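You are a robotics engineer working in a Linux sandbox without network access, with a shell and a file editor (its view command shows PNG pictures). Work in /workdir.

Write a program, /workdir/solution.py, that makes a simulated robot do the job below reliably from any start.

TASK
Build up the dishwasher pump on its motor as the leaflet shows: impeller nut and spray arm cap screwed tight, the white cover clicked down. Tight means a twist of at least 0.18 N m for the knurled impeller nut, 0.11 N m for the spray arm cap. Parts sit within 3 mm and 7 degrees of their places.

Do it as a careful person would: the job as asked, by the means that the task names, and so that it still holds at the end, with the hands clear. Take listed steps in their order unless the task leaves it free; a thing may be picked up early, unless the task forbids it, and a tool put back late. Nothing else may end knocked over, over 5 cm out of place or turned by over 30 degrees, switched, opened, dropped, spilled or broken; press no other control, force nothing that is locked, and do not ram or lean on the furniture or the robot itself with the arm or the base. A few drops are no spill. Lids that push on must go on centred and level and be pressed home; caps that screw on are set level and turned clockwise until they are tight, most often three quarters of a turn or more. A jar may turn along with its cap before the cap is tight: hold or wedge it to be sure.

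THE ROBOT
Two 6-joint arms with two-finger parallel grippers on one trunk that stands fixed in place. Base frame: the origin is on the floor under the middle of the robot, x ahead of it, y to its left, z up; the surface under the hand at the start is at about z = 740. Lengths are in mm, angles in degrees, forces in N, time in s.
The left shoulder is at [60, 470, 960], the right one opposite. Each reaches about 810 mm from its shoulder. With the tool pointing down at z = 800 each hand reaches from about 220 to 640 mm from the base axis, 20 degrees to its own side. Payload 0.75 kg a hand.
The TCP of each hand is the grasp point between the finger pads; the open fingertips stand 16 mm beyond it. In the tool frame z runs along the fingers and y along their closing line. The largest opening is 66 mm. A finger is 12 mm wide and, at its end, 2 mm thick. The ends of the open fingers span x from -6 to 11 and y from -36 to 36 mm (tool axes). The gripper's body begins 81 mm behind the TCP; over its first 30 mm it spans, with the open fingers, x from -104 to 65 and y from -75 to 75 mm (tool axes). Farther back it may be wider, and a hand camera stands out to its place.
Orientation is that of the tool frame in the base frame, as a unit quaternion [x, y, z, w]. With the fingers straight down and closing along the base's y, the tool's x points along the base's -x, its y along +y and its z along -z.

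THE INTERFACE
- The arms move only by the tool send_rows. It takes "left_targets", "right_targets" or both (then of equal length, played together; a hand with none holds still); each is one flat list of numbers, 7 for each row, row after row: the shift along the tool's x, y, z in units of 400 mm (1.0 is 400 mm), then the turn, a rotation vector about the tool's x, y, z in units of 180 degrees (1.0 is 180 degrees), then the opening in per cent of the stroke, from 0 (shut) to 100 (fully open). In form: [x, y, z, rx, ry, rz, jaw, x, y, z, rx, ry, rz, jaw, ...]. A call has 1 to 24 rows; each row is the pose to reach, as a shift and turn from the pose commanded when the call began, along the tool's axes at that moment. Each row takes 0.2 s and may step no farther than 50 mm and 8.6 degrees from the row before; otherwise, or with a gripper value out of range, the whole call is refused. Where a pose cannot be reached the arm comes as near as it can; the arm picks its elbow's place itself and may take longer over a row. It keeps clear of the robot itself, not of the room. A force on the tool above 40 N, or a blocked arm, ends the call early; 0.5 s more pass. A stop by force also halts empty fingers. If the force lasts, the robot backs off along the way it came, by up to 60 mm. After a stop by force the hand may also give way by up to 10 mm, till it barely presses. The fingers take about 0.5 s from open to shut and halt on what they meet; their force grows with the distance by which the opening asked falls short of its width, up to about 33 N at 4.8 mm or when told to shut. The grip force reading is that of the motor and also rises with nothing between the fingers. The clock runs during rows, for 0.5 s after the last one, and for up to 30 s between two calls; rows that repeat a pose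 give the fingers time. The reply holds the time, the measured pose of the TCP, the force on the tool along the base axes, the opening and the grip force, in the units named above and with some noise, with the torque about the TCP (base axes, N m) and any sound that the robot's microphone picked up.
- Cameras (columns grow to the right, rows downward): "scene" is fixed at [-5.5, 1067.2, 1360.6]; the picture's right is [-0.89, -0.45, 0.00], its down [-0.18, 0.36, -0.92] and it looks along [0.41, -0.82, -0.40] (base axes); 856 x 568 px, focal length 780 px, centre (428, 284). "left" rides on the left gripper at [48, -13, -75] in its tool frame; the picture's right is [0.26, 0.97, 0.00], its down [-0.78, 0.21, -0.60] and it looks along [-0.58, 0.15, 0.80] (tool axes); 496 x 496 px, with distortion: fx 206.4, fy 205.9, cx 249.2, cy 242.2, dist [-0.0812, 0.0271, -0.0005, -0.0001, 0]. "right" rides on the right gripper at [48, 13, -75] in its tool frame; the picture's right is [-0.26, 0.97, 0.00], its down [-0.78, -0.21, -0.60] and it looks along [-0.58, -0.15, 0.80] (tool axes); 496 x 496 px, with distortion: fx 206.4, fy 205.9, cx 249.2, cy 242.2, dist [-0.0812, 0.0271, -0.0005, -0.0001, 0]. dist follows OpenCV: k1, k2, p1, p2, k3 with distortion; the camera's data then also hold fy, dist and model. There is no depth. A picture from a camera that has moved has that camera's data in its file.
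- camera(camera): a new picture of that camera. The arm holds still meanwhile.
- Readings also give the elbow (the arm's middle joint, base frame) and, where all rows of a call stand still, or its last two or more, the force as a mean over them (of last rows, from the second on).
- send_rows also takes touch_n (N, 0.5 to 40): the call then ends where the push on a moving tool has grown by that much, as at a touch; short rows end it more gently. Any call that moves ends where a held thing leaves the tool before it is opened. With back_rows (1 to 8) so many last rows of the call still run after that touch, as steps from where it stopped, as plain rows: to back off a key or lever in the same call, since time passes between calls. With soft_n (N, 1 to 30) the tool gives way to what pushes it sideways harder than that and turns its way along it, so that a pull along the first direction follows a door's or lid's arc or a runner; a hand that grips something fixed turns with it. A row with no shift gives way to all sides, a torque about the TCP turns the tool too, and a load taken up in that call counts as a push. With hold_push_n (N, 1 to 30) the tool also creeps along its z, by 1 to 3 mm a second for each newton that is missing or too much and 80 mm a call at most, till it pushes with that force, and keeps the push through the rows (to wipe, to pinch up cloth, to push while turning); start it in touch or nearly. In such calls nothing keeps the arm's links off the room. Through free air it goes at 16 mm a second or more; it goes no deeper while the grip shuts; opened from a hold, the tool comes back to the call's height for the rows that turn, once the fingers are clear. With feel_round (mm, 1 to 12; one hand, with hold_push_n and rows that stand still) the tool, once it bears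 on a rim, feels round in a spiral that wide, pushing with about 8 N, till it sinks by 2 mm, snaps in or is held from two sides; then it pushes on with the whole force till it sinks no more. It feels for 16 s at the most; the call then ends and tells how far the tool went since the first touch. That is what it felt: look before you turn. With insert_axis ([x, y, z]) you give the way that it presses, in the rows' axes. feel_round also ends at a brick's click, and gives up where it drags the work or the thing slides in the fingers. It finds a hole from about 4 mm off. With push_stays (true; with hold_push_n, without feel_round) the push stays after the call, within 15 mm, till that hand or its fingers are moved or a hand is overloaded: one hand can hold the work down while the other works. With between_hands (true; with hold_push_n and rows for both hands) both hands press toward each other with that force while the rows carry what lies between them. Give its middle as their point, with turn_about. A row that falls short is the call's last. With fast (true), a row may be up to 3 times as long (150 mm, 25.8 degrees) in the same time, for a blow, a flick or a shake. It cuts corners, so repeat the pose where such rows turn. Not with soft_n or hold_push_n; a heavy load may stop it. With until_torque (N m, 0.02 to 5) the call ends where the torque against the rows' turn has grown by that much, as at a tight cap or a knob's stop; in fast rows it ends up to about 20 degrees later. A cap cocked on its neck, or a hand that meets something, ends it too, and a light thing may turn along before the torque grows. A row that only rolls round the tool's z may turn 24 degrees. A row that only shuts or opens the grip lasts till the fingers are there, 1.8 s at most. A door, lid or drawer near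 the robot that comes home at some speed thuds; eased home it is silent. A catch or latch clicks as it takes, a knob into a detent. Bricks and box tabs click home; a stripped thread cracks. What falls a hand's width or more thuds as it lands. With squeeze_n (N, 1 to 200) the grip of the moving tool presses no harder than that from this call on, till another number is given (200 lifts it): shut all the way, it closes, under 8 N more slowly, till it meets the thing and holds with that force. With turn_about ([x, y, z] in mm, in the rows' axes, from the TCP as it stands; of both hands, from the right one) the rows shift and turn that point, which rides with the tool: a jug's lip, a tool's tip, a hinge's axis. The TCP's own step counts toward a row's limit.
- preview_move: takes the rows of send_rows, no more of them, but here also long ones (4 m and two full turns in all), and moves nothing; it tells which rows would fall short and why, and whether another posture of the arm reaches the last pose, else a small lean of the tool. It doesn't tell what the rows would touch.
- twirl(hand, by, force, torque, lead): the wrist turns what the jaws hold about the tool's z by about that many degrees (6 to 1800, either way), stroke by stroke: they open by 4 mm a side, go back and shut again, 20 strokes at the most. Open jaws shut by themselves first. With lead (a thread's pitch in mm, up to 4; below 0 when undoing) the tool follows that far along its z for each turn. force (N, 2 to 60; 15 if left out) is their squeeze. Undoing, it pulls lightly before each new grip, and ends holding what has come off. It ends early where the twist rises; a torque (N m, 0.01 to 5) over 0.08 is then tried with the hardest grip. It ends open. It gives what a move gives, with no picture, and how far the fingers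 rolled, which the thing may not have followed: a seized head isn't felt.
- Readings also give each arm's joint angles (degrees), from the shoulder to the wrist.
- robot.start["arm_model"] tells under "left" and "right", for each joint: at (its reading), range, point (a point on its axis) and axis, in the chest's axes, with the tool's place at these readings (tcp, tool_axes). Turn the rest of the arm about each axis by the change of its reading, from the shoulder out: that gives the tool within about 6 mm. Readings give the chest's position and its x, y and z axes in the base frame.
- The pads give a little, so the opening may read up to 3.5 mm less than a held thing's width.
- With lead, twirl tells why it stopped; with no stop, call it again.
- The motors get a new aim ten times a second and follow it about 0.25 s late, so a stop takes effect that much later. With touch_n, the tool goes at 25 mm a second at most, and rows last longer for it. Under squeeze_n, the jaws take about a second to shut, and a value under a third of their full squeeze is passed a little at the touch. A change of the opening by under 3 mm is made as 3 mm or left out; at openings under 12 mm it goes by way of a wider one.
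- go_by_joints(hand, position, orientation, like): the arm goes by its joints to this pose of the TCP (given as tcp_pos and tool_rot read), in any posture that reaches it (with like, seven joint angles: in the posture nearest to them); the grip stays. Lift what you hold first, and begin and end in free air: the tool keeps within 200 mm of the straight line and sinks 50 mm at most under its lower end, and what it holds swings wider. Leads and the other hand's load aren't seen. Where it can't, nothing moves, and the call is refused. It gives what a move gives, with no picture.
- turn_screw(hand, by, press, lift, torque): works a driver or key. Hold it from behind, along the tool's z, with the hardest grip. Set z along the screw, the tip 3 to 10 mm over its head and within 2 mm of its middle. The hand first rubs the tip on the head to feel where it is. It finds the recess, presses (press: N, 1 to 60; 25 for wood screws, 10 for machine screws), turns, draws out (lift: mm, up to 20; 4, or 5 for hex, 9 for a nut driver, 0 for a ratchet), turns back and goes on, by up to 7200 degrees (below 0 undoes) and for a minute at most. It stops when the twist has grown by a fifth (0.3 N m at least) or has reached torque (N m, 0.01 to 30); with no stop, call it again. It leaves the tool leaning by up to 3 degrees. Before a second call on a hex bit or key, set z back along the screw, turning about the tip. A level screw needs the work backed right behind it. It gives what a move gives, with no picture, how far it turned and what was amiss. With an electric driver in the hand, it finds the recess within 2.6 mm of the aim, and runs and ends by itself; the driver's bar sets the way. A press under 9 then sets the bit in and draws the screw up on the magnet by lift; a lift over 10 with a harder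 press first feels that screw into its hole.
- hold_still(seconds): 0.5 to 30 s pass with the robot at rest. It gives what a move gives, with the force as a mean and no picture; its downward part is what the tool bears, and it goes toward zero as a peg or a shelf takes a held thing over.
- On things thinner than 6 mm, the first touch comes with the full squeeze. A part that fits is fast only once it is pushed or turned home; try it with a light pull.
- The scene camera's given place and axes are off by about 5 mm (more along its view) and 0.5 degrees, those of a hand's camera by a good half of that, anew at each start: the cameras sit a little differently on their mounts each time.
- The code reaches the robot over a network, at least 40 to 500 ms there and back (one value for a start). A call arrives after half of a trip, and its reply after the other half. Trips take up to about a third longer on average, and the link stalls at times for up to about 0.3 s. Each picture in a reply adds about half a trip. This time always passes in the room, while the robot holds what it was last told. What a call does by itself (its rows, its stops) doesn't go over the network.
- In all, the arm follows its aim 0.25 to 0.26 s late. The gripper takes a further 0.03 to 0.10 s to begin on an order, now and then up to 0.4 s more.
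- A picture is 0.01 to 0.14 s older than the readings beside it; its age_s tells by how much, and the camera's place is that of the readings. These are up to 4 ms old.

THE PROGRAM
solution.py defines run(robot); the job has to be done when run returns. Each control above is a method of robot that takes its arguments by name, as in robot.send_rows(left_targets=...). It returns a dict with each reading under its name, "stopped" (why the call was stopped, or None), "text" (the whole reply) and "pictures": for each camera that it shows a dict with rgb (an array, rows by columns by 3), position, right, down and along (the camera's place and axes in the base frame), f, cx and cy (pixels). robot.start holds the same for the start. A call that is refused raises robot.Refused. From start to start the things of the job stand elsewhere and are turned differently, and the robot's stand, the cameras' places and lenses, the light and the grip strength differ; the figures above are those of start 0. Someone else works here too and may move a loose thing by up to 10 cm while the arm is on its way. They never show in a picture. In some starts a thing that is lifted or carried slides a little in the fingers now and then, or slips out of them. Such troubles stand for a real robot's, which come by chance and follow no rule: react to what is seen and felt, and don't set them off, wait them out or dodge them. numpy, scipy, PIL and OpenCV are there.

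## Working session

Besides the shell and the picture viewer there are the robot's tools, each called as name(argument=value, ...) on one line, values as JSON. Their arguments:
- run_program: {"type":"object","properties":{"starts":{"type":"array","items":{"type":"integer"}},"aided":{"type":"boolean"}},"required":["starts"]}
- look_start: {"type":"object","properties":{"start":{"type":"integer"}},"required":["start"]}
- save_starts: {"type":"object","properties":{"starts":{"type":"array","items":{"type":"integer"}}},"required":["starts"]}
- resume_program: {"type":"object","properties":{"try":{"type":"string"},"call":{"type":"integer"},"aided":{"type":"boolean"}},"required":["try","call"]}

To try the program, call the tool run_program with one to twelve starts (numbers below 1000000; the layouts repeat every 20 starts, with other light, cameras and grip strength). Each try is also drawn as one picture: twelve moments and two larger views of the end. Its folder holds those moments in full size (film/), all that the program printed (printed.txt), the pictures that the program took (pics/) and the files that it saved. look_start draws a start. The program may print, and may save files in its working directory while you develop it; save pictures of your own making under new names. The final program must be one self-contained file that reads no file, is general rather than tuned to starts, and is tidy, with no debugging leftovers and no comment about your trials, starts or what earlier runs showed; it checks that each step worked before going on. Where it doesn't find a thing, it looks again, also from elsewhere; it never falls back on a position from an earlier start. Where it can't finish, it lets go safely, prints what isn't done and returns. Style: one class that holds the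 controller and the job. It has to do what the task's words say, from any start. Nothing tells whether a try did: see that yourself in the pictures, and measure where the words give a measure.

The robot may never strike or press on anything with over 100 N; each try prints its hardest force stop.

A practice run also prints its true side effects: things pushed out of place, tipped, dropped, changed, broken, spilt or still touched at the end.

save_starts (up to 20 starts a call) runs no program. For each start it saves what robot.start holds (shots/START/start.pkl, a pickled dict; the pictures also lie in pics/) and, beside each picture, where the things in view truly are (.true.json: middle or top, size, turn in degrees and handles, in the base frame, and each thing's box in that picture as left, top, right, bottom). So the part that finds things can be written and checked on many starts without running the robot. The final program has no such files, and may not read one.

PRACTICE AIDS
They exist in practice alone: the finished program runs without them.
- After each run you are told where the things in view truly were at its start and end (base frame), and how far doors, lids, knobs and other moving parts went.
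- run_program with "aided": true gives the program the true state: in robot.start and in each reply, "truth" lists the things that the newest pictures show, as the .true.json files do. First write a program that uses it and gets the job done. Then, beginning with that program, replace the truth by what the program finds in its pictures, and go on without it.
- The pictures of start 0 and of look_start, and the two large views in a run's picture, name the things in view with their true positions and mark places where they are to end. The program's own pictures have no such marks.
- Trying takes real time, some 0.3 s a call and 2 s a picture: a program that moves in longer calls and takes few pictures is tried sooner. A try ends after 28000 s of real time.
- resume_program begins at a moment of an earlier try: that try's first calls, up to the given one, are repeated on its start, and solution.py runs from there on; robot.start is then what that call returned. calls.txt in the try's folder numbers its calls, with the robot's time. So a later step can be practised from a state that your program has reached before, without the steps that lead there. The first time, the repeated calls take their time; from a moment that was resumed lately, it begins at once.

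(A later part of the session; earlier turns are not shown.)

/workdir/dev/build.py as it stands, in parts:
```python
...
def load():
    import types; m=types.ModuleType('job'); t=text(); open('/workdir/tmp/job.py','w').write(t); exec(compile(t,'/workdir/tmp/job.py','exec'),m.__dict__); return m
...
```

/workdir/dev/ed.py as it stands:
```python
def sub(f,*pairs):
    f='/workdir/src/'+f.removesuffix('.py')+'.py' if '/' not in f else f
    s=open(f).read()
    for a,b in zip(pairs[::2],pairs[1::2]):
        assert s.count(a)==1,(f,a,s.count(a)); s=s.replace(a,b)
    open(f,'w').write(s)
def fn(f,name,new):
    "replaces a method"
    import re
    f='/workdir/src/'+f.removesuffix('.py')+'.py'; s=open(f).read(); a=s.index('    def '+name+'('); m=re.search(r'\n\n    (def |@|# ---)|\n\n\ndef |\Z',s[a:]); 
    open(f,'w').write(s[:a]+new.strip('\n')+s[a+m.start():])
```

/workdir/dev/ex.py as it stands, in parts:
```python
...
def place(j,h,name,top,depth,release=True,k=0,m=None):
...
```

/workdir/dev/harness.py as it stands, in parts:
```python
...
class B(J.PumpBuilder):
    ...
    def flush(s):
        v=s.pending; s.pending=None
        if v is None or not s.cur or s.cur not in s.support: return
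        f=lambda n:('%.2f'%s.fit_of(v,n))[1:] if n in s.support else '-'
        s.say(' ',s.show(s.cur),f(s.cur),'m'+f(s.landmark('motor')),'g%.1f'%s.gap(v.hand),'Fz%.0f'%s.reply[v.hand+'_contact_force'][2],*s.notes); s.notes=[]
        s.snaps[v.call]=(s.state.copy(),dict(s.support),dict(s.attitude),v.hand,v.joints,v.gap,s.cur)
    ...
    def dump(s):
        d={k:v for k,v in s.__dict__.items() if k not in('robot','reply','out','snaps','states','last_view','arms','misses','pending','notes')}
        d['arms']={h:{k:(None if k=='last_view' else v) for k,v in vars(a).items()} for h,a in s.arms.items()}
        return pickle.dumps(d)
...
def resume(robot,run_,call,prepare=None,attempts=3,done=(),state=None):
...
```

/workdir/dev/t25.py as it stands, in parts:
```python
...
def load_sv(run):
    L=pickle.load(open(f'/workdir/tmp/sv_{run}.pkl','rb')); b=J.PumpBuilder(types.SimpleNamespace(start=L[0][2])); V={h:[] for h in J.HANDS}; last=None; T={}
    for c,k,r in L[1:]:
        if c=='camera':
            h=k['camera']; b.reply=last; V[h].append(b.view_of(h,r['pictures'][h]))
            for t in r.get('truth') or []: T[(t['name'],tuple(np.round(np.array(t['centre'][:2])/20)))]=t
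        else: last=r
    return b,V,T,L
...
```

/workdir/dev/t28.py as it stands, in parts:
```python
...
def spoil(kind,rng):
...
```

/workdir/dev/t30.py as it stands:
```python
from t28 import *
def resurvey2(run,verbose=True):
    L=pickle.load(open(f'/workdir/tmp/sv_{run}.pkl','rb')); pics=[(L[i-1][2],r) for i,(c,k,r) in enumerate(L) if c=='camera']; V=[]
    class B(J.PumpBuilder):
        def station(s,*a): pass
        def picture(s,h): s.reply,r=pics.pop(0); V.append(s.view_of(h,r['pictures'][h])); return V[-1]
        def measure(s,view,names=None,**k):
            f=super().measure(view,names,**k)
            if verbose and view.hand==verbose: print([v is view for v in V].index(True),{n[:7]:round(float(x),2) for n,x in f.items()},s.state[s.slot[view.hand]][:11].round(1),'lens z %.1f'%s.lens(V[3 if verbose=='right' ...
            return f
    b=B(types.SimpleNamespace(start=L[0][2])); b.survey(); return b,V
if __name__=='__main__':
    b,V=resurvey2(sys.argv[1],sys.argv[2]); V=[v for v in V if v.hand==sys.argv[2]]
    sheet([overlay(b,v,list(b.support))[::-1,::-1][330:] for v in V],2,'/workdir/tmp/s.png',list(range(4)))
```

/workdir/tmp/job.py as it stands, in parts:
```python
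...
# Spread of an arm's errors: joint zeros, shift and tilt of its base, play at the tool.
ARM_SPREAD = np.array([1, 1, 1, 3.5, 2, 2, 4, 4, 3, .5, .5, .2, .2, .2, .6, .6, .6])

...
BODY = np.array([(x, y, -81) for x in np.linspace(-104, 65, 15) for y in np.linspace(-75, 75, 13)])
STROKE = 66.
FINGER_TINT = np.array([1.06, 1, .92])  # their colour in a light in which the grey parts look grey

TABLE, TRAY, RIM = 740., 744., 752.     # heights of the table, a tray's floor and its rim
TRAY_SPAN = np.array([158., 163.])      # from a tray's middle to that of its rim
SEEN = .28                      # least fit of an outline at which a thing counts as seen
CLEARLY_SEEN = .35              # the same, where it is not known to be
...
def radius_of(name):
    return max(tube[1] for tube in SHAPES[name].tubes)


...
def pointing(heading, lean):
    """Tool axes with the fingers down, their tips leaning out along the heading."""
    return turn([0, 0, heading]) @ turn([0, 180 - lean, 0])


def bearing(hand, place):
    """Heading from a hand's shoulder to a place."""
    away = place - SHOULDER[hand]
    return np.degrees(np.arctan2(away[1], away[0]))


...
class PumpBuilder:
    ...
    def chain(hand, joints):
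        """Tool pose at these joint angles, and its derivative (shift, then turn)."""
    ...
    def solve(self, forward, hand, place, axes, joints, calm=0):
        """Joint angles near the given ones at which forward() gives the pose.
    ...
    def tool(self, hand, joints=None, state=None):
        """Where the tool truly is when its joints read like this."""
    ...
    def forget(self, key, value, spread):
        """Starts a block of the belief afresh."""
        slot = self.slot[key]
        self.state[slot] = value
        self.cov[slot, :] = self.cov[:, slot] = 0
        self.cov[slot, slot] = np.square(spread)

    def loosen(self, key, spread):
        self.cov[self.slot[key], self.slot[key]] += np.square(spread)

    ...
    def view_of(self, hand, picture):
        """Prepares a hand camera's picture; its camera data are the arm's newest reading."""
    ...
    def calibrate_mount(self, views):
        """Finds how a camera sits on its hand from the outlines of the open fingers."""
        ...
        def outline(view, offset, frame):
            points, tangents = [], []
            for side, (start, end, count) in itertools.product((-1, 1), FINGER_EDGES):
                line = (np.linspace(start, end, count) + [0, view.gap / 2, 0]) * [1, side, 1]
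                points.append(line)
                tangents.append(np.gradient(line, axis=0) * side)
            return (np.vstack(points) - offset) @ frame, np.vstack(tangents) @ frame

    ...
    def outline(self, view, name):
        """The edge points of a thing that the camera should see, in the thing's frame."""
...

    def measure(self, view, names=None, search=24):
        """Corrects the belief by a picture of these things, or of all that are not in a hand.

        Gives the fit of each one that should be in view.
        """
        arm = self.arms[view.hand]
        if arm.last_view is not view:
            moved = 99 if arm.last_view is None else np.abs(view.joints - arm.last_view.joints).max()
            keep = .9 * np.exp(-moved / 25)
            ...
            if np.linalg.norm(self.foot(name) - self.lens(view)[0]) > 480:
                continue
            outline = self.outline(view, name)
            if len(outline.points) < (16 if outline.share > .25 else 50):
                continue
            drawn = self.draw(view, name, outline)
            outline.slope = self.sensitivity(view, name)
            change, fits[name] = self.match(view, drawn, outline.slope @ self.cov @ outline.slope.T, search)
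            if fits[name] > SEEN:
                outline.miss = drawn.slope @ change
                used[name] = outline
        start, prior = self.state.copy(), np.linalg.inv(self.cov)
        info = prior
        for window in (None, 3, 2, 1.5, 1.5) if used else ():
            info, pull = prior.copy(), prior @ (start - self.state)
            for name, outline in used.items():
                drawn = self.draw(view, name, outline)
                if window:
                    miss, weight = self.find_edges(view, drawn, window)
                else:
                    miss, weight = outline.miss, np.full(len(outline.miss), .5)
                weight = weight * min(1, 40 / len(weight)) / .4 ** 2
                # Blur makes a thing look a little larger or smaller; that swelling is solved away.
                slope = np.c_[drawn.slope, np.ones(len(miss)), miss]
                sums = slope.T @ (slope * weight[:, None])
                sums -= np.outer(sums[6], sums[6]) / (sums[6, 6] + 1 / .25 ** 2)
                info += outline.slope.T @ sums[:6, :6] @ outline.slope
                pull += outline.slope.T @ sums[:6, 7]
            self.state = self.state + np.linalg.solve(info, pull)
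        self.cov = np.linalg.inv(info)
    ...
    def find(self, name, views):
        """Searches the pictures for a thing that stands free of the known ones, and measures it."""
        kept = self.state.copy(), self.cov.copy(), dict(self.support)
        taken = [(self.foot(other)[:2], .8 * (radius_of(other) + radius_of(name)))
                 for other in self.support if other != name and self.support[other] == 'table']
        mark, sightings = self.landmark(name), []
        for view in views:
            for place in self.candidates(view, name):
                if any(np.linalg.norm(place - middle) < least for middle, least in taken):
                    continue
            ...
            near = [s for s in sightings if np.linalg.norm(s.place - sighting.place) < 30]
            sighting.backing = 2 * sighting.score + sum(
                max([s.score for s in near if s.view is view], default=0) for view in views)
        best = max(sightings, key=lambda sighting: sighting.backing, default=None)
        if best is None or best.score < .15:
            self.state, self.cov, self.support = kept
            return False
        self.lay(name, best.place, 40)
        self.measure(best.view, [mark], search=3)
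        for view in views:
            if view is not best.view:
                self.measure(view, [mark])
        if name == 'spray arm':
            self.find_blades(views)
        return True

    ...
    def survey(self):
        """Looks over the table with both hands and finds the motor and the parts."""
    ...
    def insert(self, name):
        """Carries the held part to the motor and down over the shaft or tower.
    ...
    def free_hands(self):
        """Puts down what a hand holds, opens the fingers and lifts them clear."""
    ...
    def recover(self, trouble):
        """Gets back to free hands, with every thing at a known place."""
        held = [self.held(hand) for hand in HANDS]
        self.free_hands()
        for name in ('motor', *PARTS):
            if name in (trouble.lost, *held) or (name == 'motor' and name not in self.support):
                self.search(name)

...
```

View /workdir/tmp/s.png

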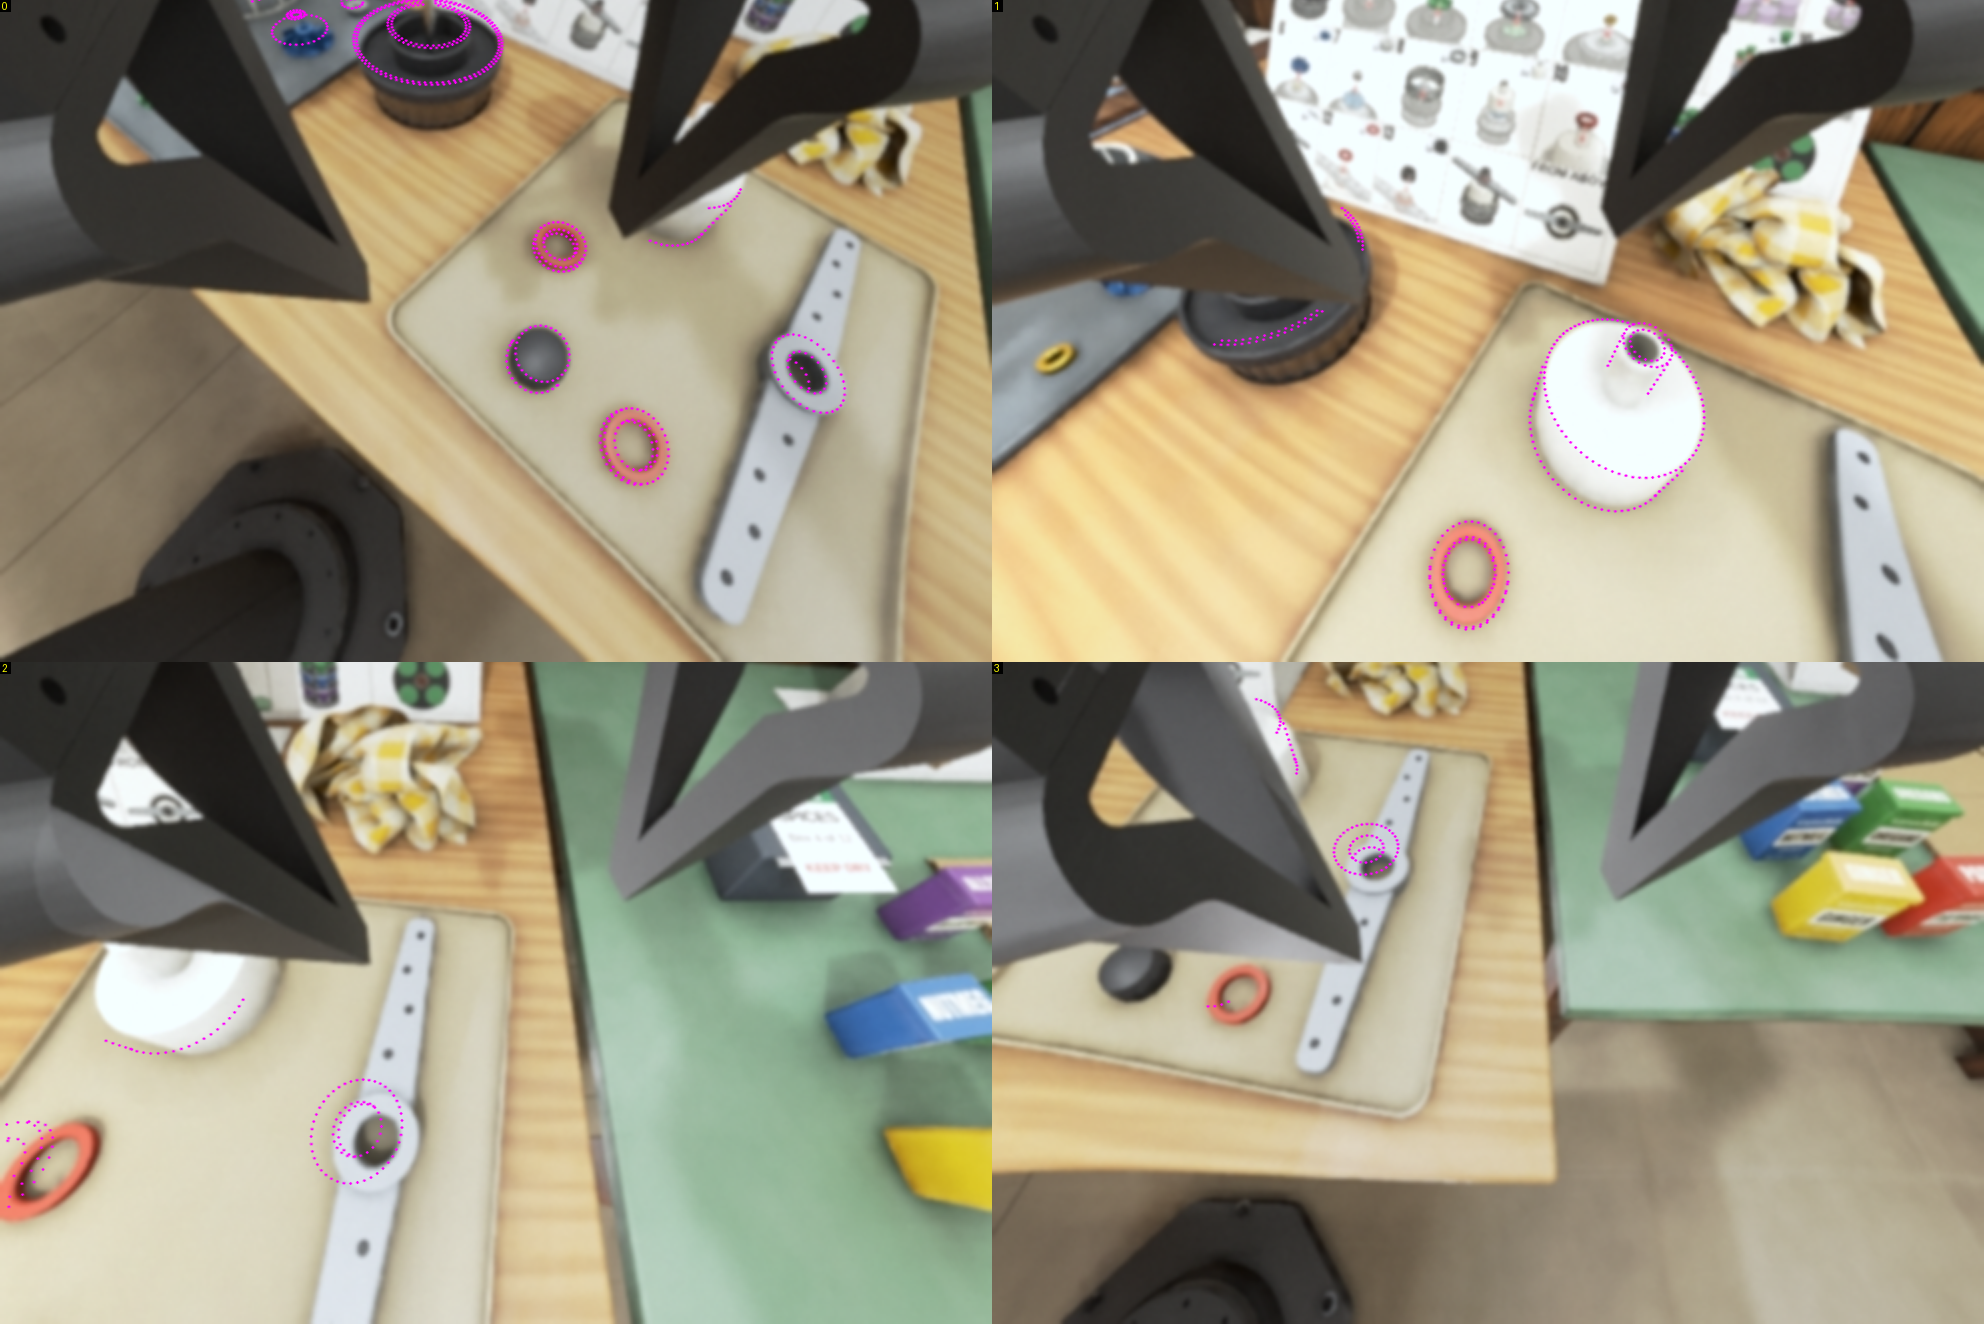

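```bash
cd /workdir/dev; export OMP_NUM_THREADS=1; cat > t31.py <<'E'
"arm errors from the survey pictures with the true places given; compared with what the survey finds"
from t30 import *
def true_fit(run):
    b,V,T,L=load_sv(run); T=list(T.values())
    for h in J.HANDS: b.calibrate_mount(V[h])
    used=[]
    for n in J.SHAPES:
        for t in T:
            if t['name']==TN[n] and not any(t is u for u in used):
                b.lay(n,t['centre'],.35); b.forget(n,[*t['centre'][:2],t['foot_top_z'][0],0,0],[.35,.35,.3,.1,.1]); used.append(t)
                if n=='spray arm': b.blade=t['yaw']
                break
    F={}
    for h in J.HANDS:
        for i in (0,1,2,3):
            v=V[h][i]
            if i==0:
                for n in sorted(b.support,key=lambda n:-J.radius_of(n)):
                    if n in J.PARTS and J.PARTS[n].hand==h and n in('green impeller','blue impeller','lower ring','cap','plate','spray arm'): b.measure(v,[n],search=60)
            F[h,i]=b.measure(v,search=40)
    return b,V,F
if __name__=='__main__':
    out={}
    for f in sorted(glob.glob('/workdir/tmp/sv_*.pkl')):
        run=os.path.basename(f)[3:-4]
        if sys.argv[1:] and run not in sys.argv[1:]: continue
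        b,V,F=true_fit(run); out[run]=b.state.copy()
        for h in J.HANDS:
            fs=[x for i in range(4) for x in F[h,i].values()]
            print(run,h[0],b.state[b.slot[h]][:11].round(1),'fits %d/%d mean %.2f'%(sum(x>.28 for x in fs),len(fs),np.mean(fs)),flush=True)
    if not sys.argv[1:]: pickle.dump(out,open('/workdir/tmp/truefit.pkl','wb'))
E
python t31.py
```

```text
040_start0 l [-1.4  0.1 -0.7  4.2 -0.8  2.2 -4.5 -1.8 -0.3  0.   0.3] fits 18/18 mean 0.63
040_start0 r [-0.2  0.3 -0.3  0.4  1.  -0.2  1.9  0.2  0.7  0.2  0. ] fits 19/19 mean 0.67
047_start1 l [ 0.1  0.4  0.  -0.2 -0.8  3.3 -2.1  1.   1.9 -0.2 -0.2] fits 25/25 mean 0.65
047_start1 r [ 1.   0.5 -0.5 -3.   0.1 -2.2 -0.6  0.9  0.5  0.2  0. ] fits 13/13 mean 0.66
047_start13 l [-0.8 -0.1 -0.3  2.8  2.3  4.   7.1 -1.7  0.2 -0.1  0.4] fits 17/17 mean 0.67
047_start13 r [-0.2 -0.2 -0.2  0.5  1.7  2.7  5.  -0.5 -0.3  0.6  0.6] fits 21/21 mean 0.66
050_start44 l [ 0.4  0.3 -0.1 -1.5 -0.9  0.6 -2.8  2.4  2.9 -0.3  0.1] fits 26/26 mean 0.63
050_start44 r [ 0.   0.2 -0.3  0.1  0.1  1.6  0.5 -1.4 -0.   0.5  0.3] fits 16/16 mean 0.69
050_start51 l [-0.6 -0.3 -0.3  2.2 -1.5 -4.1 -6.4 -1.1  0.5  0.2  0.5] fits 17/17 mean 0.63
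050_start51 r [-0.1 -0.2  0.2  0.5  0.2 -1.2  2.5 -1.1  0.1  0.1  0.1] fits 20/20 mean 0.67
052_start62 l [ 0.5  0.2 -0.6 -1.9 -0.1 -0.9 -1.4  2.7 -1.  -0.4  0.2] fits 15/15 mean 0.68
052_start62 r [-1.2  0.4 -0.6  3.6  2.2  0.9  5.2 -2.5 -0.7  0.6 -0. ] fits 17/17 mean 0.69
052_start63 l [-0.8  0.3 -0.1  2.8 -0.4 -1.1 -0.  -2.6  0.2  0.1 -0.1] fits 18/18 mean 0.67
052_start63 r [-0.7 -0.  -0.6  1.8  0.3  0.9 -2.1 -0.8 -2.3  0.1  0.1] fits 13/13 mean 0.67
052_start65 l [-0.8  0.2 -0.5  2.5 -0.8  0.5 -3.3 -1.  -0.4  0.   0.1] fits 18/18 mean 0.66
052_start65 r [-0.4  0.2 -0.3  1.5  1.2 -2.6  4.  -1.7 -0.3  0.3  0.1] fits 18/18 mean 0.67
052_start66 l [-1.3 -0.  -0.9  4.1 -1.   2.4 -6.5 -2.3 -1.9  0.1  0.3] fits 17/17 mean 0.69
052_start66 r [ 0.7  0.6 -0.8 -2.2 -1.1  0.2 -7.4  0.3 -1.6  0.2 -0.1] fits 13/13 mean 0.72
053_start67 l [-0.5 -0.2 -0.3  1.1 -1.3  1.8 -4.5 -0.1 -0.4 -0.   0.3] fits 18/18 mean 0.67
053_start67 r [ 0.2  0.1 -0.2 -1.3  2.  -1.   4.9  1.6 -0.7 -0.   0. ] fits 14/14 mean 0.69
053_start68 l [ 0.5  0.1 -0.7 -2.2 -0.6  1.1 -3.6  3.8 -0.1 -0.2  0.3] fits 18/18 mean 0.68
053_start68 r [-1.3  0.2 -0.6  3.9 -0.1  1.3 -2.7 -2.7 -3.4  0.5 -0.1] fits 14/14 mean 0.69
053_start70 l [-0.   0.1 -0.3 -0.  -1.3 -1.6 -4.4  0.4  0.2  0.1  0.1] fits 19/19 mean 0.67
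053_start70 r [-0.3 -0.1 -0.3  1.1 -0.5  4.8 -2.6 -0.8  0.1  0.1  0.3] fits 21/21 mean 0.67
053_start72 l [ 0.3 -0.2 -0.3 -1.4 -2.6 -1.7 -8.5  2.3 -0.6 -0.2  0.3] fits 19/19 mean 0.68
053_start72 r [-0.3 -0.1  0.   1.1  0.1  0.1  1.9 -0.9 -0.2  0.2  0.2] fits 17/17 mean 0.66
053_start78 l [ 0.6 -0.2  0.2 -2.2 -0.4 -0.9  1.   3.2  1.3 -0.2  0.3] fits 18/18 mean 0.64
053_start78 r [ 0.4 -0.1  0.  -1.2 -0.9 -2.4 -1.1  0.8  0.1  0.1  0.3] fits 20/20 mean 0.67
053_start83 l [-0.8  0.2 -0.2  2.8 -0.1 -1.1  0.9 -2.4 -0.4  0.2 -0.2] fits 18/18 mean 0.68
053_start83 r [-0.7  0.3 -0.7  1.6  0.3  1.  -2.   0.  -1.5  0.4  0.1] fits 15/15 mean 0.63
054_start73 l [-0.8 -0.2 -0.3  2.8  2.1  4.   6.7 -1.4  0.1 -0.1  0.4] fits 16/16 mean 0.67
054_start73 r [-0.1 -0.2 -0.4  0.5  1.9  2.8  5.2 -0.6  1.1  0.5  0.8] fits 20/20 mean 0.63
054_start74 l [ 0.8  0.2  0.2 -3.3 -0.4  0.8  1.3  4.7  2.3 -0.3 -0.1] fits 23/23 mean 0.67
054_start74 r [-0.6 -0.2 -0.5  1.4  0.1  2.5 -2.  -0.6 -1.9  0.4  0.5] fits 14/14 mean 0.67
054_start75 l [ 0.3  0.4 -0.8 -0.9  2.2  0.7  5.1  0.8 -0.7 -0.3  0.1] fits 19/19 mean 0.67
054_start75 r [ 0.6  0.4 -0.5 -1.5 -1.3  0.7 -6.7 -0.6 -2.8  0.5 -0.1] fits 12/12 mean 0.69
054_start76 l [ 0.7  0.2 -0.3 -2.9 -1.1 -0.6 -3.9  4.2  1.5 -0.2  0. ] fits 21/21 mean 0.68
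054_start76 r [-0.4 -0.1  0.2  1.3  1.5  1.7  4.5 -1.3 -1.2  0.3  0.1] fits 13/13 mean 0.69
054_start77 l [-0.   0.4  0.1 -0.5 -0.3 -6.6  1.2  1.8  1.4 -0.1 -0.2] fits 19/19 mean 0.67
054_start77 r [ 0.3  0.4 -0.4 -2.8  2.1  2.8  3.8  4.8 -6.5 -0.1 -0.7] fits 14/14 mean 0.70
054_start79 l [-0.6  0.1  0.2  1.5 -1.  -1.3 -1.6  0.1  0.3  0.1 -0.1] fits 20/20 mean 0.67
054_start79 r [-0.5 -0.2  0.9  1.1  1.  -0.8  5.1 -0.4 -0.5  0.3 -0.3] fits 13/13 mean 0.69
054_start81 l [ 0.1  0.2  0.2 -0.3 -0.9  3.3 -0.8  1.1  1.2 -0.1 -0.2] fits 23/23 mean 0.65
054_start81 r [ 1.   0.2 -0.2 -3.1  0.2 -2.   0.2  2.7 -0.   0.1  0.1] fits 15/15 mean 0.68
057_start80 l [-1.4 -0.6 -0.8  4.1 -0.3  2.3 -3.5 -2.6 -1.8  0.2  0.7] fits 17/17 mean 0.62
057_start80 r [-0.3  0.2 -0.3  0.6  0.9 -0.3  1.7 -0.4  1.   0.1  0.1] fits 21/21 mean 0.66
057_start84 l [ 0.2  0.4 -0.  -1.5 -0.9  0.6 -1.6  3.4  2.7 -0.3 -0. ] fits 25/25 mean 0.64
057_start84 r [ 0.1  0.2 -0.4 -0.   0.4  1.6  0.4 -0.1 -0.7  0.4  0.3] fits 15/15 mean 0.66
057_start89 l [-1.3 -0.  -0.5  5.6  0.9  0.6  0.7 -7.  -1.9  0.5  0. ] fits 15/15 mean 0.66
057_start89 r [ 0.6 -0.1 -0.9 -1.5  2.4  4.3  4.7  1.  -1.   0.   0.7] fits 22/22 mean 0.67
057_start91 l [-0.6 -0.4 -0.4  2.3 -1.5 -4.1 -6.8 -1.4  1.3  0.2  0.7] fits 17/17 mean 0.65
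057_start91 r [-0.1 -0.2  0.3  0.7  0.1 -1.3  2.3 -1.1  0.2  0.   0.1] fits 22/22 mean 0.68
057_start93 l [-0.7 -0.3 -0.4  2.7  2.4  4.   6.7 -1.3  0.2 -0.1  0.6] fits 17/17 mean 0.65
057_start93 r [-0.1 -0.2 -0.4  0.4  2.   2.8  4.9 -0.2 -0.5  0.5  0.6] fits 21/21 mean 0.67
057_start94 l [ 0.5  0.3  0.1 -3.5 -0.1  0.5  3.   6.7  0.6 -0.3 -0.3] fits 21/21 mean 0.67
057_start94 r [-0.4  0.1 -0.9  1.6  0.6  2.5 -0.8 -1.6 -4.   0.6  0.2] fits 14/14 mean 0.70
057_start98 l [ 0.7 -0.1 -0.2 -2.4  0.  -0.8  0.4  2.7  1.4 -0.2  0.4] fits 18/18 mean 0.65
057_start98 r [ 0.5 -0.1 -0.2 -1.1 -0.8 -2.4 -1.6 -0.3  0.4  0.   0.3] fits 19/19 mean 0.65
060_start904 l [ 0.3  0.3 -0.  -1.4 -0.9  0.6 -2.   2.6  2.8 -0.3  0. ] fits 27/27 mean 0.62
060_start904 r [-0.   0.1 -0.4  0.2  0.3  1.5  0.3 -0.1 -0.5  0.3  0.3] fits 15/15 mean 0.67
060_start908 l [ 0.5 -0.2 -0.4 -2.1 -0.9  0.9 -3.6  3.1  0.1 -0.   0.4] fits 18/18 mean 0.65
060_start908 r [-1.1  0.3 -0.6  3.9 -0.3  1.5 -3.7 -4.5 -2.   0.5 -0.1] fits 15/15 mean 0.69
060_start910 l [-0.  -0.3 -0.1 -0.2 -1.4 -1.4 -4.4  0.9  0.6  0.   0.3] fits 17/17 mean 0.65
060_start910 r [-0.3 -0.1 -0.1  1.1 -0.7  4.9 -2.2 -1.2  0.4  0.2  0.4] fits 21/21 mean 0.64
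060_start921 l [-0.   0.3  0.1 -0.3 -0.9  3.3 -1.3  1.7  1.1 -0.1 -0.2] fits 24/24 mean 0.65
060_start921 r [ 1.1  0.2 -0.5 -3.   0.3 -2.  -0.4  1.  -0.5  0.1  0.1] fits 13/13 mean 0.67
060_start932 l [ 0.4 -0.3 -0.2 -1.5 -2.8 -1.5 -8.1  1.3  0.6 -0.2  0.5] fits 18/18 mean 0.67
060_start932 r [-0.4 -0.2  0.3  1.2 -0.2 -0.   2.1 -0.9  1.   0.2  0.2] fits 17/17 mean 0.65
060_start935 l [ 0.3  0.7 -1.  -1.   2.4  0.7  4.7  2.1 -0.1 -0.3 -0.1] fits 19/19 mean 0.67
060_start935 r [ 0.7  0.4 -0.5 -1.6 -1.4  0.8 -7.1 -0.9 -3.4  0.5 -0.1] fits 13/13 mean 0.68
```

```bash
cd /workdir/dev; export OMP_NUM_THREADS=1; cat > t32.py <<'E'
"how well the survey calibrates the arms: height and tilt of the tool at working poses, against the true fit"
from t28 import *
import multiprocessing as mp
TF=pickle.load(open('/workdir/tmp/truefit.pkl','rb'))
def one(a):
    run,kind=a
    L=pickle.load(open(f'/workdir/tmp/sv_{run}.pkl','rb')); f=spoil(kind,np.random.default_rng(0))
    for c,k,r in L:
        for p in (r.get('pictures') or {}).values(): p['rgb']=f(p['rgb'])
    pics=[(L[i-1][2],r) for i,(c,k,r) in enumerate(L) if c=='camera']; V=[]
    class B(J.PumpBuilder):
        def station(s,*a): pass
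        def picture(s,h): s.reply,r=pics.pop(0); V.append(s.view_of(h,r['pictures'][h])); return V[-1]
        def find_tray(s,v): return np.array([450,0]),np.eye(2)*.01
    b=B(types.SimpleNamespace(start=L[0][2])); b.survey(); out=[]
    for h in J.HANDS:
        E=[];Z=[]
        for p in ([450,250*J.SIDE[h],770],[380,0,860]):
            p=np.array(p,float); q=b.solve(b.chain,h,p,J.pointing(J.bearing(h,p),10),[v for v in V if v.hand==h][0].joints)
            def g(st):
                st=st.copy(); st[b.slot[h][11:]]=0; P,R=b.tool(h,q,st); return np.r_[P[2],np.degrees((R@b.chain(h,q)[1].T)[2,:2])]
            e=g(b.state)-g(TF[run]); Jm=np.array([(g(b.state+.01*np.eye(len(b.state))[i])-g(b.state))*100 for i in b.slot[h]]).T
            sd=np.sqrt(np.diag(Jm@b.cov[np.ix_(b.slot[h],b.slot[h])]@Jm.T)); E.append(e); Z.append(sd)
        keep=b.state.copy(),b.cov.copy(); fs=[]
        for v in V:
            if v.hand==h: fs+=[x for n,x in b.measure(v,[n for n in b.support if n=='motor' or J.PARTS[n].hand==h]).items()]
        b.state,b.cov=keep
        out.append((run,h,np.array(E),np.array(Z),sum(x<.28 for x in fs),[n for n in J.SHAPES if n not in b.support and (n=='motor' or J.PARTS[n].hand==h)]))
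    return out
def batch(kind='none',verbose=True):
    with mp.Pool(2) as p: R=sum(p.map(one,[(r,kind) for r in TF],1),[])
    E=np.array([r[2] for r in R]); Z=np.array([r[3] for r in R])
    print(kind,'rms',np.sqrt((E**2).mean((0,1))),'max',np.abs(E).max((0,1)),'sd',Z.mean((0,1)),'rms n',np.sqrt(((E/Z)**2).mean((0,1))),'max n',np.abs(E/Z).max((0,1)),'bad',sum(r[4] for r in R))
    for r in R:
        if verbose and (np.abs(r[2]/r[3]).max()>4 or r[4] or r[5]): print('  ',r[0],r[1][0],r[2].ravel().round(1),'n %.1f'%np.abs(r[2]/r[3]).max(),r[4],r[5])
    sys.stdout.flush()
if __name__=='__main__':
    for k in sys.argv[1:]: batch(k)
E
time python t32.py none
```

```text
none rms [2.22 0.23 0.33] max [14.31  2.05  2.02] sd [0.67 0.12 0.12] rms n [2.34 1.36 1.84] max n [11.46  8.9   9.57] bad 7
   047_start1 r [ -4.7   0.   -1.2 -10.6   0.4  -1.4] n 7.6 0 ['cover']
   047_start13 l [ 1.6 -0.1  0.1 -0.7 -0.1  0.1] n 2.5 1 []
   050_start51 r [-2.6 -0.1 -0.3 -4.6  0.1 -0.4] n 6.6 0 []
   052_start63 l [ 2.   0.1 -0.1  2.7 -0.1 -0.3] n 4.3 0 []
   053_start83 l [ 2.4  0.2 -0.1  2.6  0.1 -0.3] n 4.8 0 []
   054_start74 r [-2.5 -0.1 -0.5 -5.4  0.  -0.7] n 3.8 0 ['cover']
   054_start75 r [-2.4 -0.5 -0.4 -4.7 -0.6 -0.5] n 4.9 0 []
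   057_start93 l [ 1.5 -0.2  0.3 -0.6  0.1  0.6] n 4.2 2 []
   060_start921 r [-11.2   0.5  -2.  -14.3   2.   -1.9] n 11.5 3 []
   060_start935 r [-0.1 -0.1 -0.   0.  -0.1 -0.1] n 1.0 1 []
real	3m52.344s
user	7m15.951s
sys	0m10.000s
```

```bash
cd /workdir/dev; export OMP_NUM_THREADS=1; cp -r ../src ../tmp/src_060; python - <<'E'
from ed import *
sub('c_vision',"def measure(self, view, names=None, search=24):","def measure(self, view, names=None, search=24, trust=1):",
"weight = weight * min(1, 40 / len(weight)) / .4 ** 2","weight = trust * weight * min(1, NEFF / len(weight)) / .4 ** 2",
"self.measure(best.view, [mark], search=3)","self.measure(best.view, [mark], search=3, trust=FT)",
"                self.measure(view, [mark])\n        if name == 'spray","                self.measure(view, [mark], trust=FT)\n        if name == 'spray")
sub('a_head',"STROKE = 66.\n","STROKE = 66.\nNEFF, FT = 40, 1\n")
E
cat > t33.py <<'E'
import t32; from t32 import *
keep='047_start1 050_start51 052_start63 053_start83 054_start74 054_start75 057_start93 060_start921 054_start81 060_start935'.split()
for k in list(TF):
    if k not in keep: del TF[k]
for J.NEFF,J.FT in ((40,.1),(40,.02),(12,.3),(12,.07)):
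    print(J.NEFF,J.FT); batch()
E
time python t33.py
```

```text
40 0.1
none rms [1.23 0.16 0.21] max [3.92 0.53 0.5 ] sd [0.75 0.14 0.13] rms n [1.43 1.03 1.3 ] max n [3.42 3.   2.94] bad 1
   060_start935 r [ 0.3 -0.1 -0.1  0.  -0.1 -0. ] n 0.9 1 []
40 0.02
none rms [0.83 0.1  0.11] max [2.47 0.23 0.31] sd [0.75 0.15 0.13] rms n [1.12 0.67 0.8 ] max n [2.76 1.48 2.46] bad 2
   057_start93 l [ 1.5  0.2  0.3 -2.5 -0.   0.3] n 2.8 1 []
   060_start935 r [ 0.3 -0.  -0.1  0.1 -0.1 -0. ] n 0.5 1 []
12 0.3
none rms [0.91 0.12 0.17] max [3.16 0.34 0.47] sd [0.85 0.17 0.15] rms n [0.97 0.65 0.9 ] max n [2.22 1.82 2.57] bad 0
12 0.07
none rms [0.63 0.09 0.07] max [1.82 0.18 0.17] sd [0.87 0.18 0.15] rms n [0.78 0.46 0.48] max n [2.27 0.96 1.1 ] bad 0
real	4m24.695s
user	8m25.644s
sys	0m12.768s
```

```bash
cd /workdir/dev; export OMP_NUM_THREADS=1; python - <<'E'
from ed import *
sub('c_vision',"weight = trust * weight * min(1, NEFF / len(weight)) / .4 ** 2","weight = trust * weight / len(weight) / OUTLINE_ERROR ** 2",
"""        self.measure(best.view, [mark], search=3, trust=FT)
        for view in views:
            if view is not best.view:
                self.measure(view, [mark], trust=FT)
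""","""        for view in sorted(views, key=lambda view: view is not best.view):
            self.measure(view, [mark], search=3 if view is best.view else 24, trust=.07)
""",
'''        """Searches the pictures for a thing that stands free of the known ones, and measures it."""''',
'''        """Searches the pictures for a thing that stands free of the known ones.

        It is measured only loosely, since one thing alone would mislead the arm's calibration.
        """''')
sub('a_head',"NEFF, FT = 40, 1\n","","SEEN = .28 ","OUTLINE_ERROR = .115            # pixels by which a measured outline is off as a whole\nSEEN = .28 ",
"[1, 1, 1, 3.5, 2, 2, 4, 4, 3,","[1, 1, 1, 3.5, 2, 2.7, 4.5, 4, 3,")
E
time python t32.py none blue
```

```text
none rms [0.76 0.13 0.09] max [3.96 0.64 0.28] sd [0.89 0.18 0.16] rms n [0.85 0.69 0.6 ] max n [3.68 2.98 2.02] bad 5
   052_start66 l [ 0.6 -0.1 -0.3 -4.  -0.6 -0. ] n 3.7 5 []
blue rms [0.87 0.13 0.12] max [2.81 0.46 0.41] sd [0.92 0.19 0.16] rms n [0.98 0.67 0.71] max n [3.31 2.23 2.42] bad 2
   052_start66 l [ 2.7 -0.1 -0.4 -0.1 -0.2 -0.3] n 3.3 2 []
real	8m0.435s
user	14m59.606s
sys	0m22.454s
```

```bash
cd /workdir/dev; export OMP_NUM_THREADS=1; rm -f ../tmp/s.png; python t30.py 052_start66 left | cut -c1-210
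```

```text
4 {'blue im': 0.63} [-0.  -0.3 -0.2  0.8 -0.  -0.  -0.1 -0.   0.3 -0.  -0.1] lens z 1033.2
5 {} [-0.  -0.3 -0.2  0.8 -0.  -0.  -0.1 -0.   0.3 -0.  -0.1] lens z 1033.1
6 {'blue im': 0.3} [-0.  -0.  -0.3  1.9 -1.3  1.1 -0.3 -0.  -0.2  0.   0. ] lens z 1030.4
7 {} [-0.  -0.  -0.3  1.9 -1.3  1.1 -0.3 -0.  -0.2  0.   0. ] lens z 1030.4
7 {'green i': 0.6} [-0.  -0.  -0.3  2.2 -1.3  0.8 -0.3 -0.  -0.1  0.   0. ] lens z 1030.4
4 {'green i': 0.2} [-0.  -0.  -0.3  2.2 -1.3  0.8 -0.3 -0.  -0.1  0.   0. ] lens z 1030.4
5 {} [-0.  -0.  -0.3  2.2 -1.3  0.8 -0.3 -0.  -0.1  0.   0. ] lens z 1030.4
6 {} [-0.  -0.  -0.3  2.2 -1.3  0.8 -0.3 -0.  -0.1  0.   0. ] lens z 1030.4
4 {'washer': 0.73} [-0.  -0.1 -0.3  2.3 -1.3  0.7 -0.3 -0.  -0.1  0.   0. ] lens z 1030.6
5 {} [-0.  -0.1 -0.3  2.3 -1.3  0.7 -0.3 -0.  -0.1  0.   0. ] lens z 1030.6
6 {} [-0.  -0.1 -0.3  2.3 -1.3  0.7 -0.3 -0.  -0.1  0.   0. ] lens z 1030.6
7 {'washer': 0.21} [-0.  -0.1 -0.3  2.3 -1.3  0.7 -0.3 -0.  -0.1  0.   0. ] lens z 1030.6
7 {'filter': 0.58} [-0.1 -0.1 -0.3  2.4 -1.3  0.6 -0.3 -0.1 -0.1  0.1  0. ] lens z 1030.6
4 {'filter': 0.24} [-0.1 -0.1  0.1  2.7 -1.4  0.5 -0.3 -0.2  0.1  0.  -0. ] lens z 1029.6
5 {} [-0.1 -0.1  0.1  2.7 -1.4  0.5 -0.3 -0.2  0.1  0.  -0. ] lens z 1029.6
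6 {'filter': 0.3} [ 0.1 -0.2 -0.1  1.5 -1.3  2.1 -0.2  0.1  0.2  0.2 -0. ] lens z 1031.0
7 {'plate': 0.77} [ 0.1 -0.2 -0.1  1.5 -1.3  2.1 -0.2  0.1  0.2  0.2 -0. ] lens z 1031.0
4 {} [ 0.1 -0.2 -0.1  1.5 -1.3  2.1 -0.2  0.1  0.2  0.2 -0. ] lens z 1031.0
5 {} [ 0.1 -0.2 -0.1  1.5 -1.3  2.1 -0.2  0.1  0.2  0.2 -0. ] lens z 1031.0
6 {} [ 0.1 -0.2 -0.1  1.5 -1.3  2.1 -0.2  0.1  0.2  0.2 -0. ] lens z 1031.0
7 {'seal': 0.62} [ 0.1 -0.2 -0.1  1.6 -1.3  2.  -0.2  0.1  0.2  0.2 -0. ] lens z 1030.8
4 {'seal': 0.25} [ 0.1 -0.2 -0.1  1.6 -1.3  2.  -0.2  0.1  0.2  0.2 -0. ] lens z 1030.8
5 {} [ 0.1 -0.2 -0.1  1.6 -1.3  2.  -0.2  0.1  0.2  0.2 -0. ] lens z 1030.8
6 {} [ 0.1 -0.2 -0.1  1.6 -1.3  2.  -0.2  0.1  0.2  0.2 -0. ] lens z 1030.8
5 {'nut': 0.75} [ 0.  -0.2 -0.1  1.6 -1.4  2.  -0.2  0.1  0.2  0.2 -0. ] lens z 1030.8
4 {'nut': 0.17} [ 0.  -0.2 -0.1  1.8 -1.4  1.9 -0.3  0.   0.1  0.2 -0. ] lens z 1030.9
6 {'nut': 0.24} [ 0.  -0.2 -0.1  1.8 -1.4  1.9 -0.3  0.   0.1  0.2 -0. ] lens z 1030.9
7 {} [ 0.  -0.2 -0.1  1.8 -1.4  1.9 -0.3  0.   0.1  0.2 -0. ] lens z 1030.9
4 {'motor': 0.63, 'cover': 0.61, 'blue im': 0.64, 'green i': 0.23, 'washer': 0.74, 'filter': 0.36, 'seal': 0.25, 'nut': 0.67} [-1.   0.  -0.6  2.4 -1.   1.6 -0.4  1.  -0.   0.7 -0.3] lens z 1032.5
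5 {'motor': 0.74, 'cover': 0.57, 'nut': 0.78} [-1.1  0.7 -1.   2.5 -1.1  1.7 -0.5  1.6  0.7  0.7 -0.6] lens z 1032.5
6 {'blue im': 0.26, 'filter': 0.7, 'nut': 0.24} [-1.1  0.8 -1.   2.7 -1.2  1.7 -0.7  1.7  0.5  0.5 -0.6] lens z 1031.6
7 {'green i': 0.63, 'washer': 0.14, 'filter': 0.61, 'plate': 0.79, 'seal': 0.67} [-1.1  0.6 -0.7  2.7 -1.3  1.8 -0.3  0.9  0.2  0.5 -0.5] lens z 1031.1
```

View /workdir/tmp/s.png

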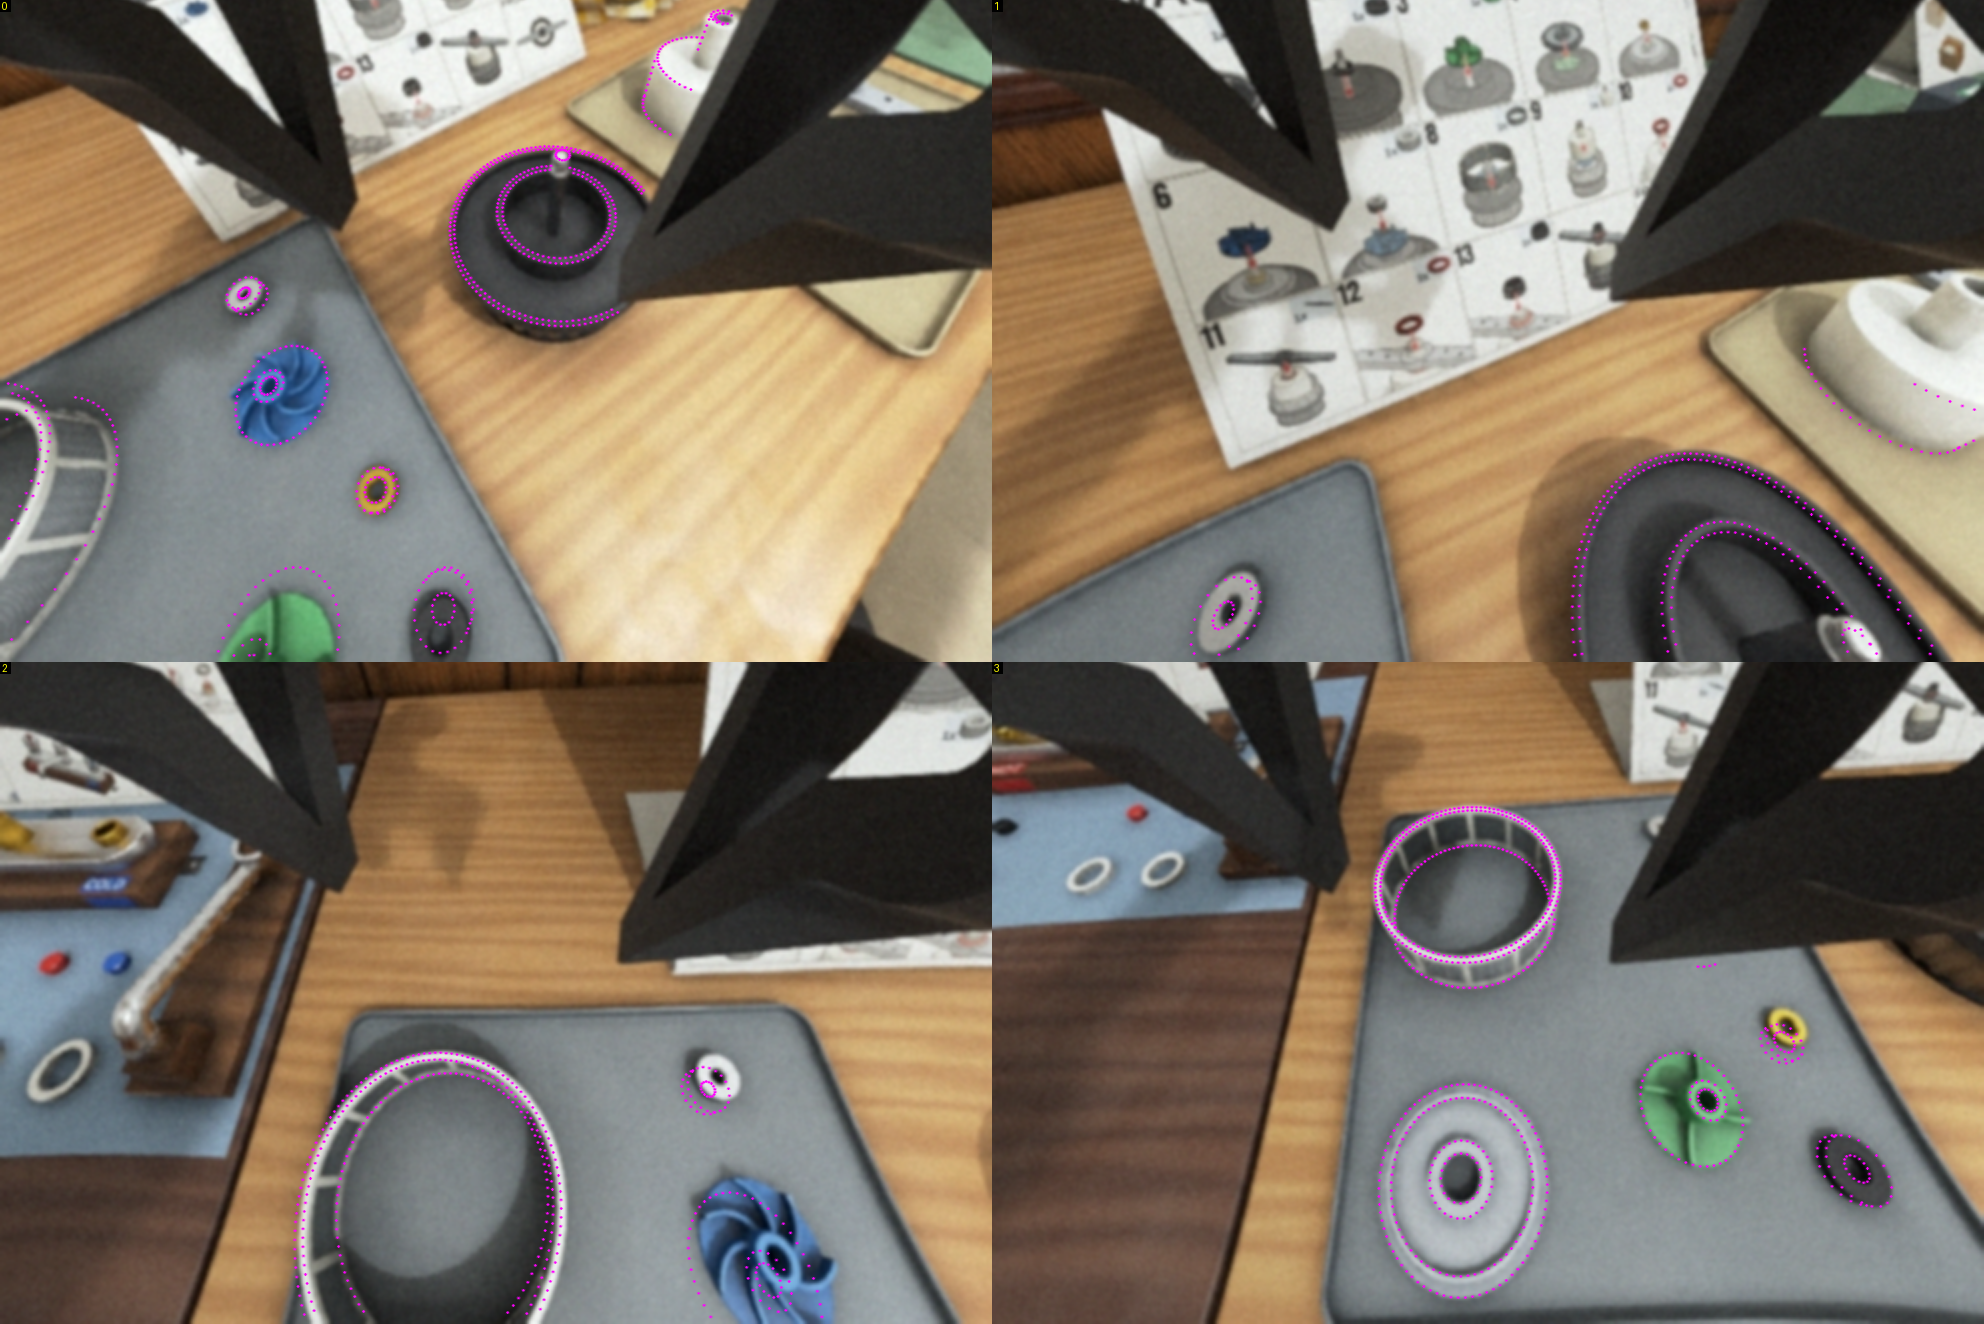

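```bash
cd /workdir/dev; export OMP_NUM_THREADS=1; python - <<'E'
from ed import *
sub('c_vision',"def measure(self, view, names=None, search=24, trust=1):","def measure(self, view, names=None, search=24, least=SEEN, trust=1):",
"            if fits[name] > SEEN:\n                outline.miss","            if fits[name] > least:\n                outline.miss",
"""        for view in sorted(views, key=lambda view: view is not best.view):
            self.measure(view, [mark], search=3 if view is best.view else 24, trust=.07)
""","""        self.measure(best.view, [mark], search=3, trust=.07)
        for view in views:
            if view is not best.view:
                self.measure(view, [mark], search=45, least=SEEN + .15, trust=.07)
""")
E
time python t32.py none blue
```

```text
none rms [0.66 0.12 0.09] max [2.39 0.36 0.25] sd [0.88 0.18 0.16] rms n [0.77 0.67 0.57] max n [3.23 2.06 1.51] bad 0
blue rms [0.82 0.13 0.11] max [2.52 0.45 0.31] sd [0.92 0.19 0.16] rms n [0.93 0.66 0.67] max n [3.26 2.21 2.05] bad 0
real	8m4.903s
user	15m5.883s
sys	0m22.730s
```

```bash
cd /workdir/dev; python - <<'E'
from ed import *
sub('e_job','''        """Gets back to free hands, with every thing at a known place."""
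        held = [self.held(hand) for hand in HANDS]
        self.free_hands()
''','''        """Gets back to free hands, with every thing at a known place and the arms' calibration open to change."""
        held = [self.held(hand) for hand in HANDS]
        self.free_hands()
        for hand in HANDS:
            self.loosen(hand, .2 * ARM_SPREAD)
''')
E
cd ..; sed -n '618,622p' runs/060_start921/calls.txt | cut -c1-120; cat > solution.py <<'E'
import sys; sys.path.insert(0,'/workdir/dev'); import harness
def run(robot): harness.resume(robot,'060_start921',619,attempts=5)
E
```

```text
618 570.6 s go_by_joints
619 571.7 s go_by_joints
620 572.8 s go_by_joints
621 574.1 s go_by_joints
622 575.3 s go_by_joints
```

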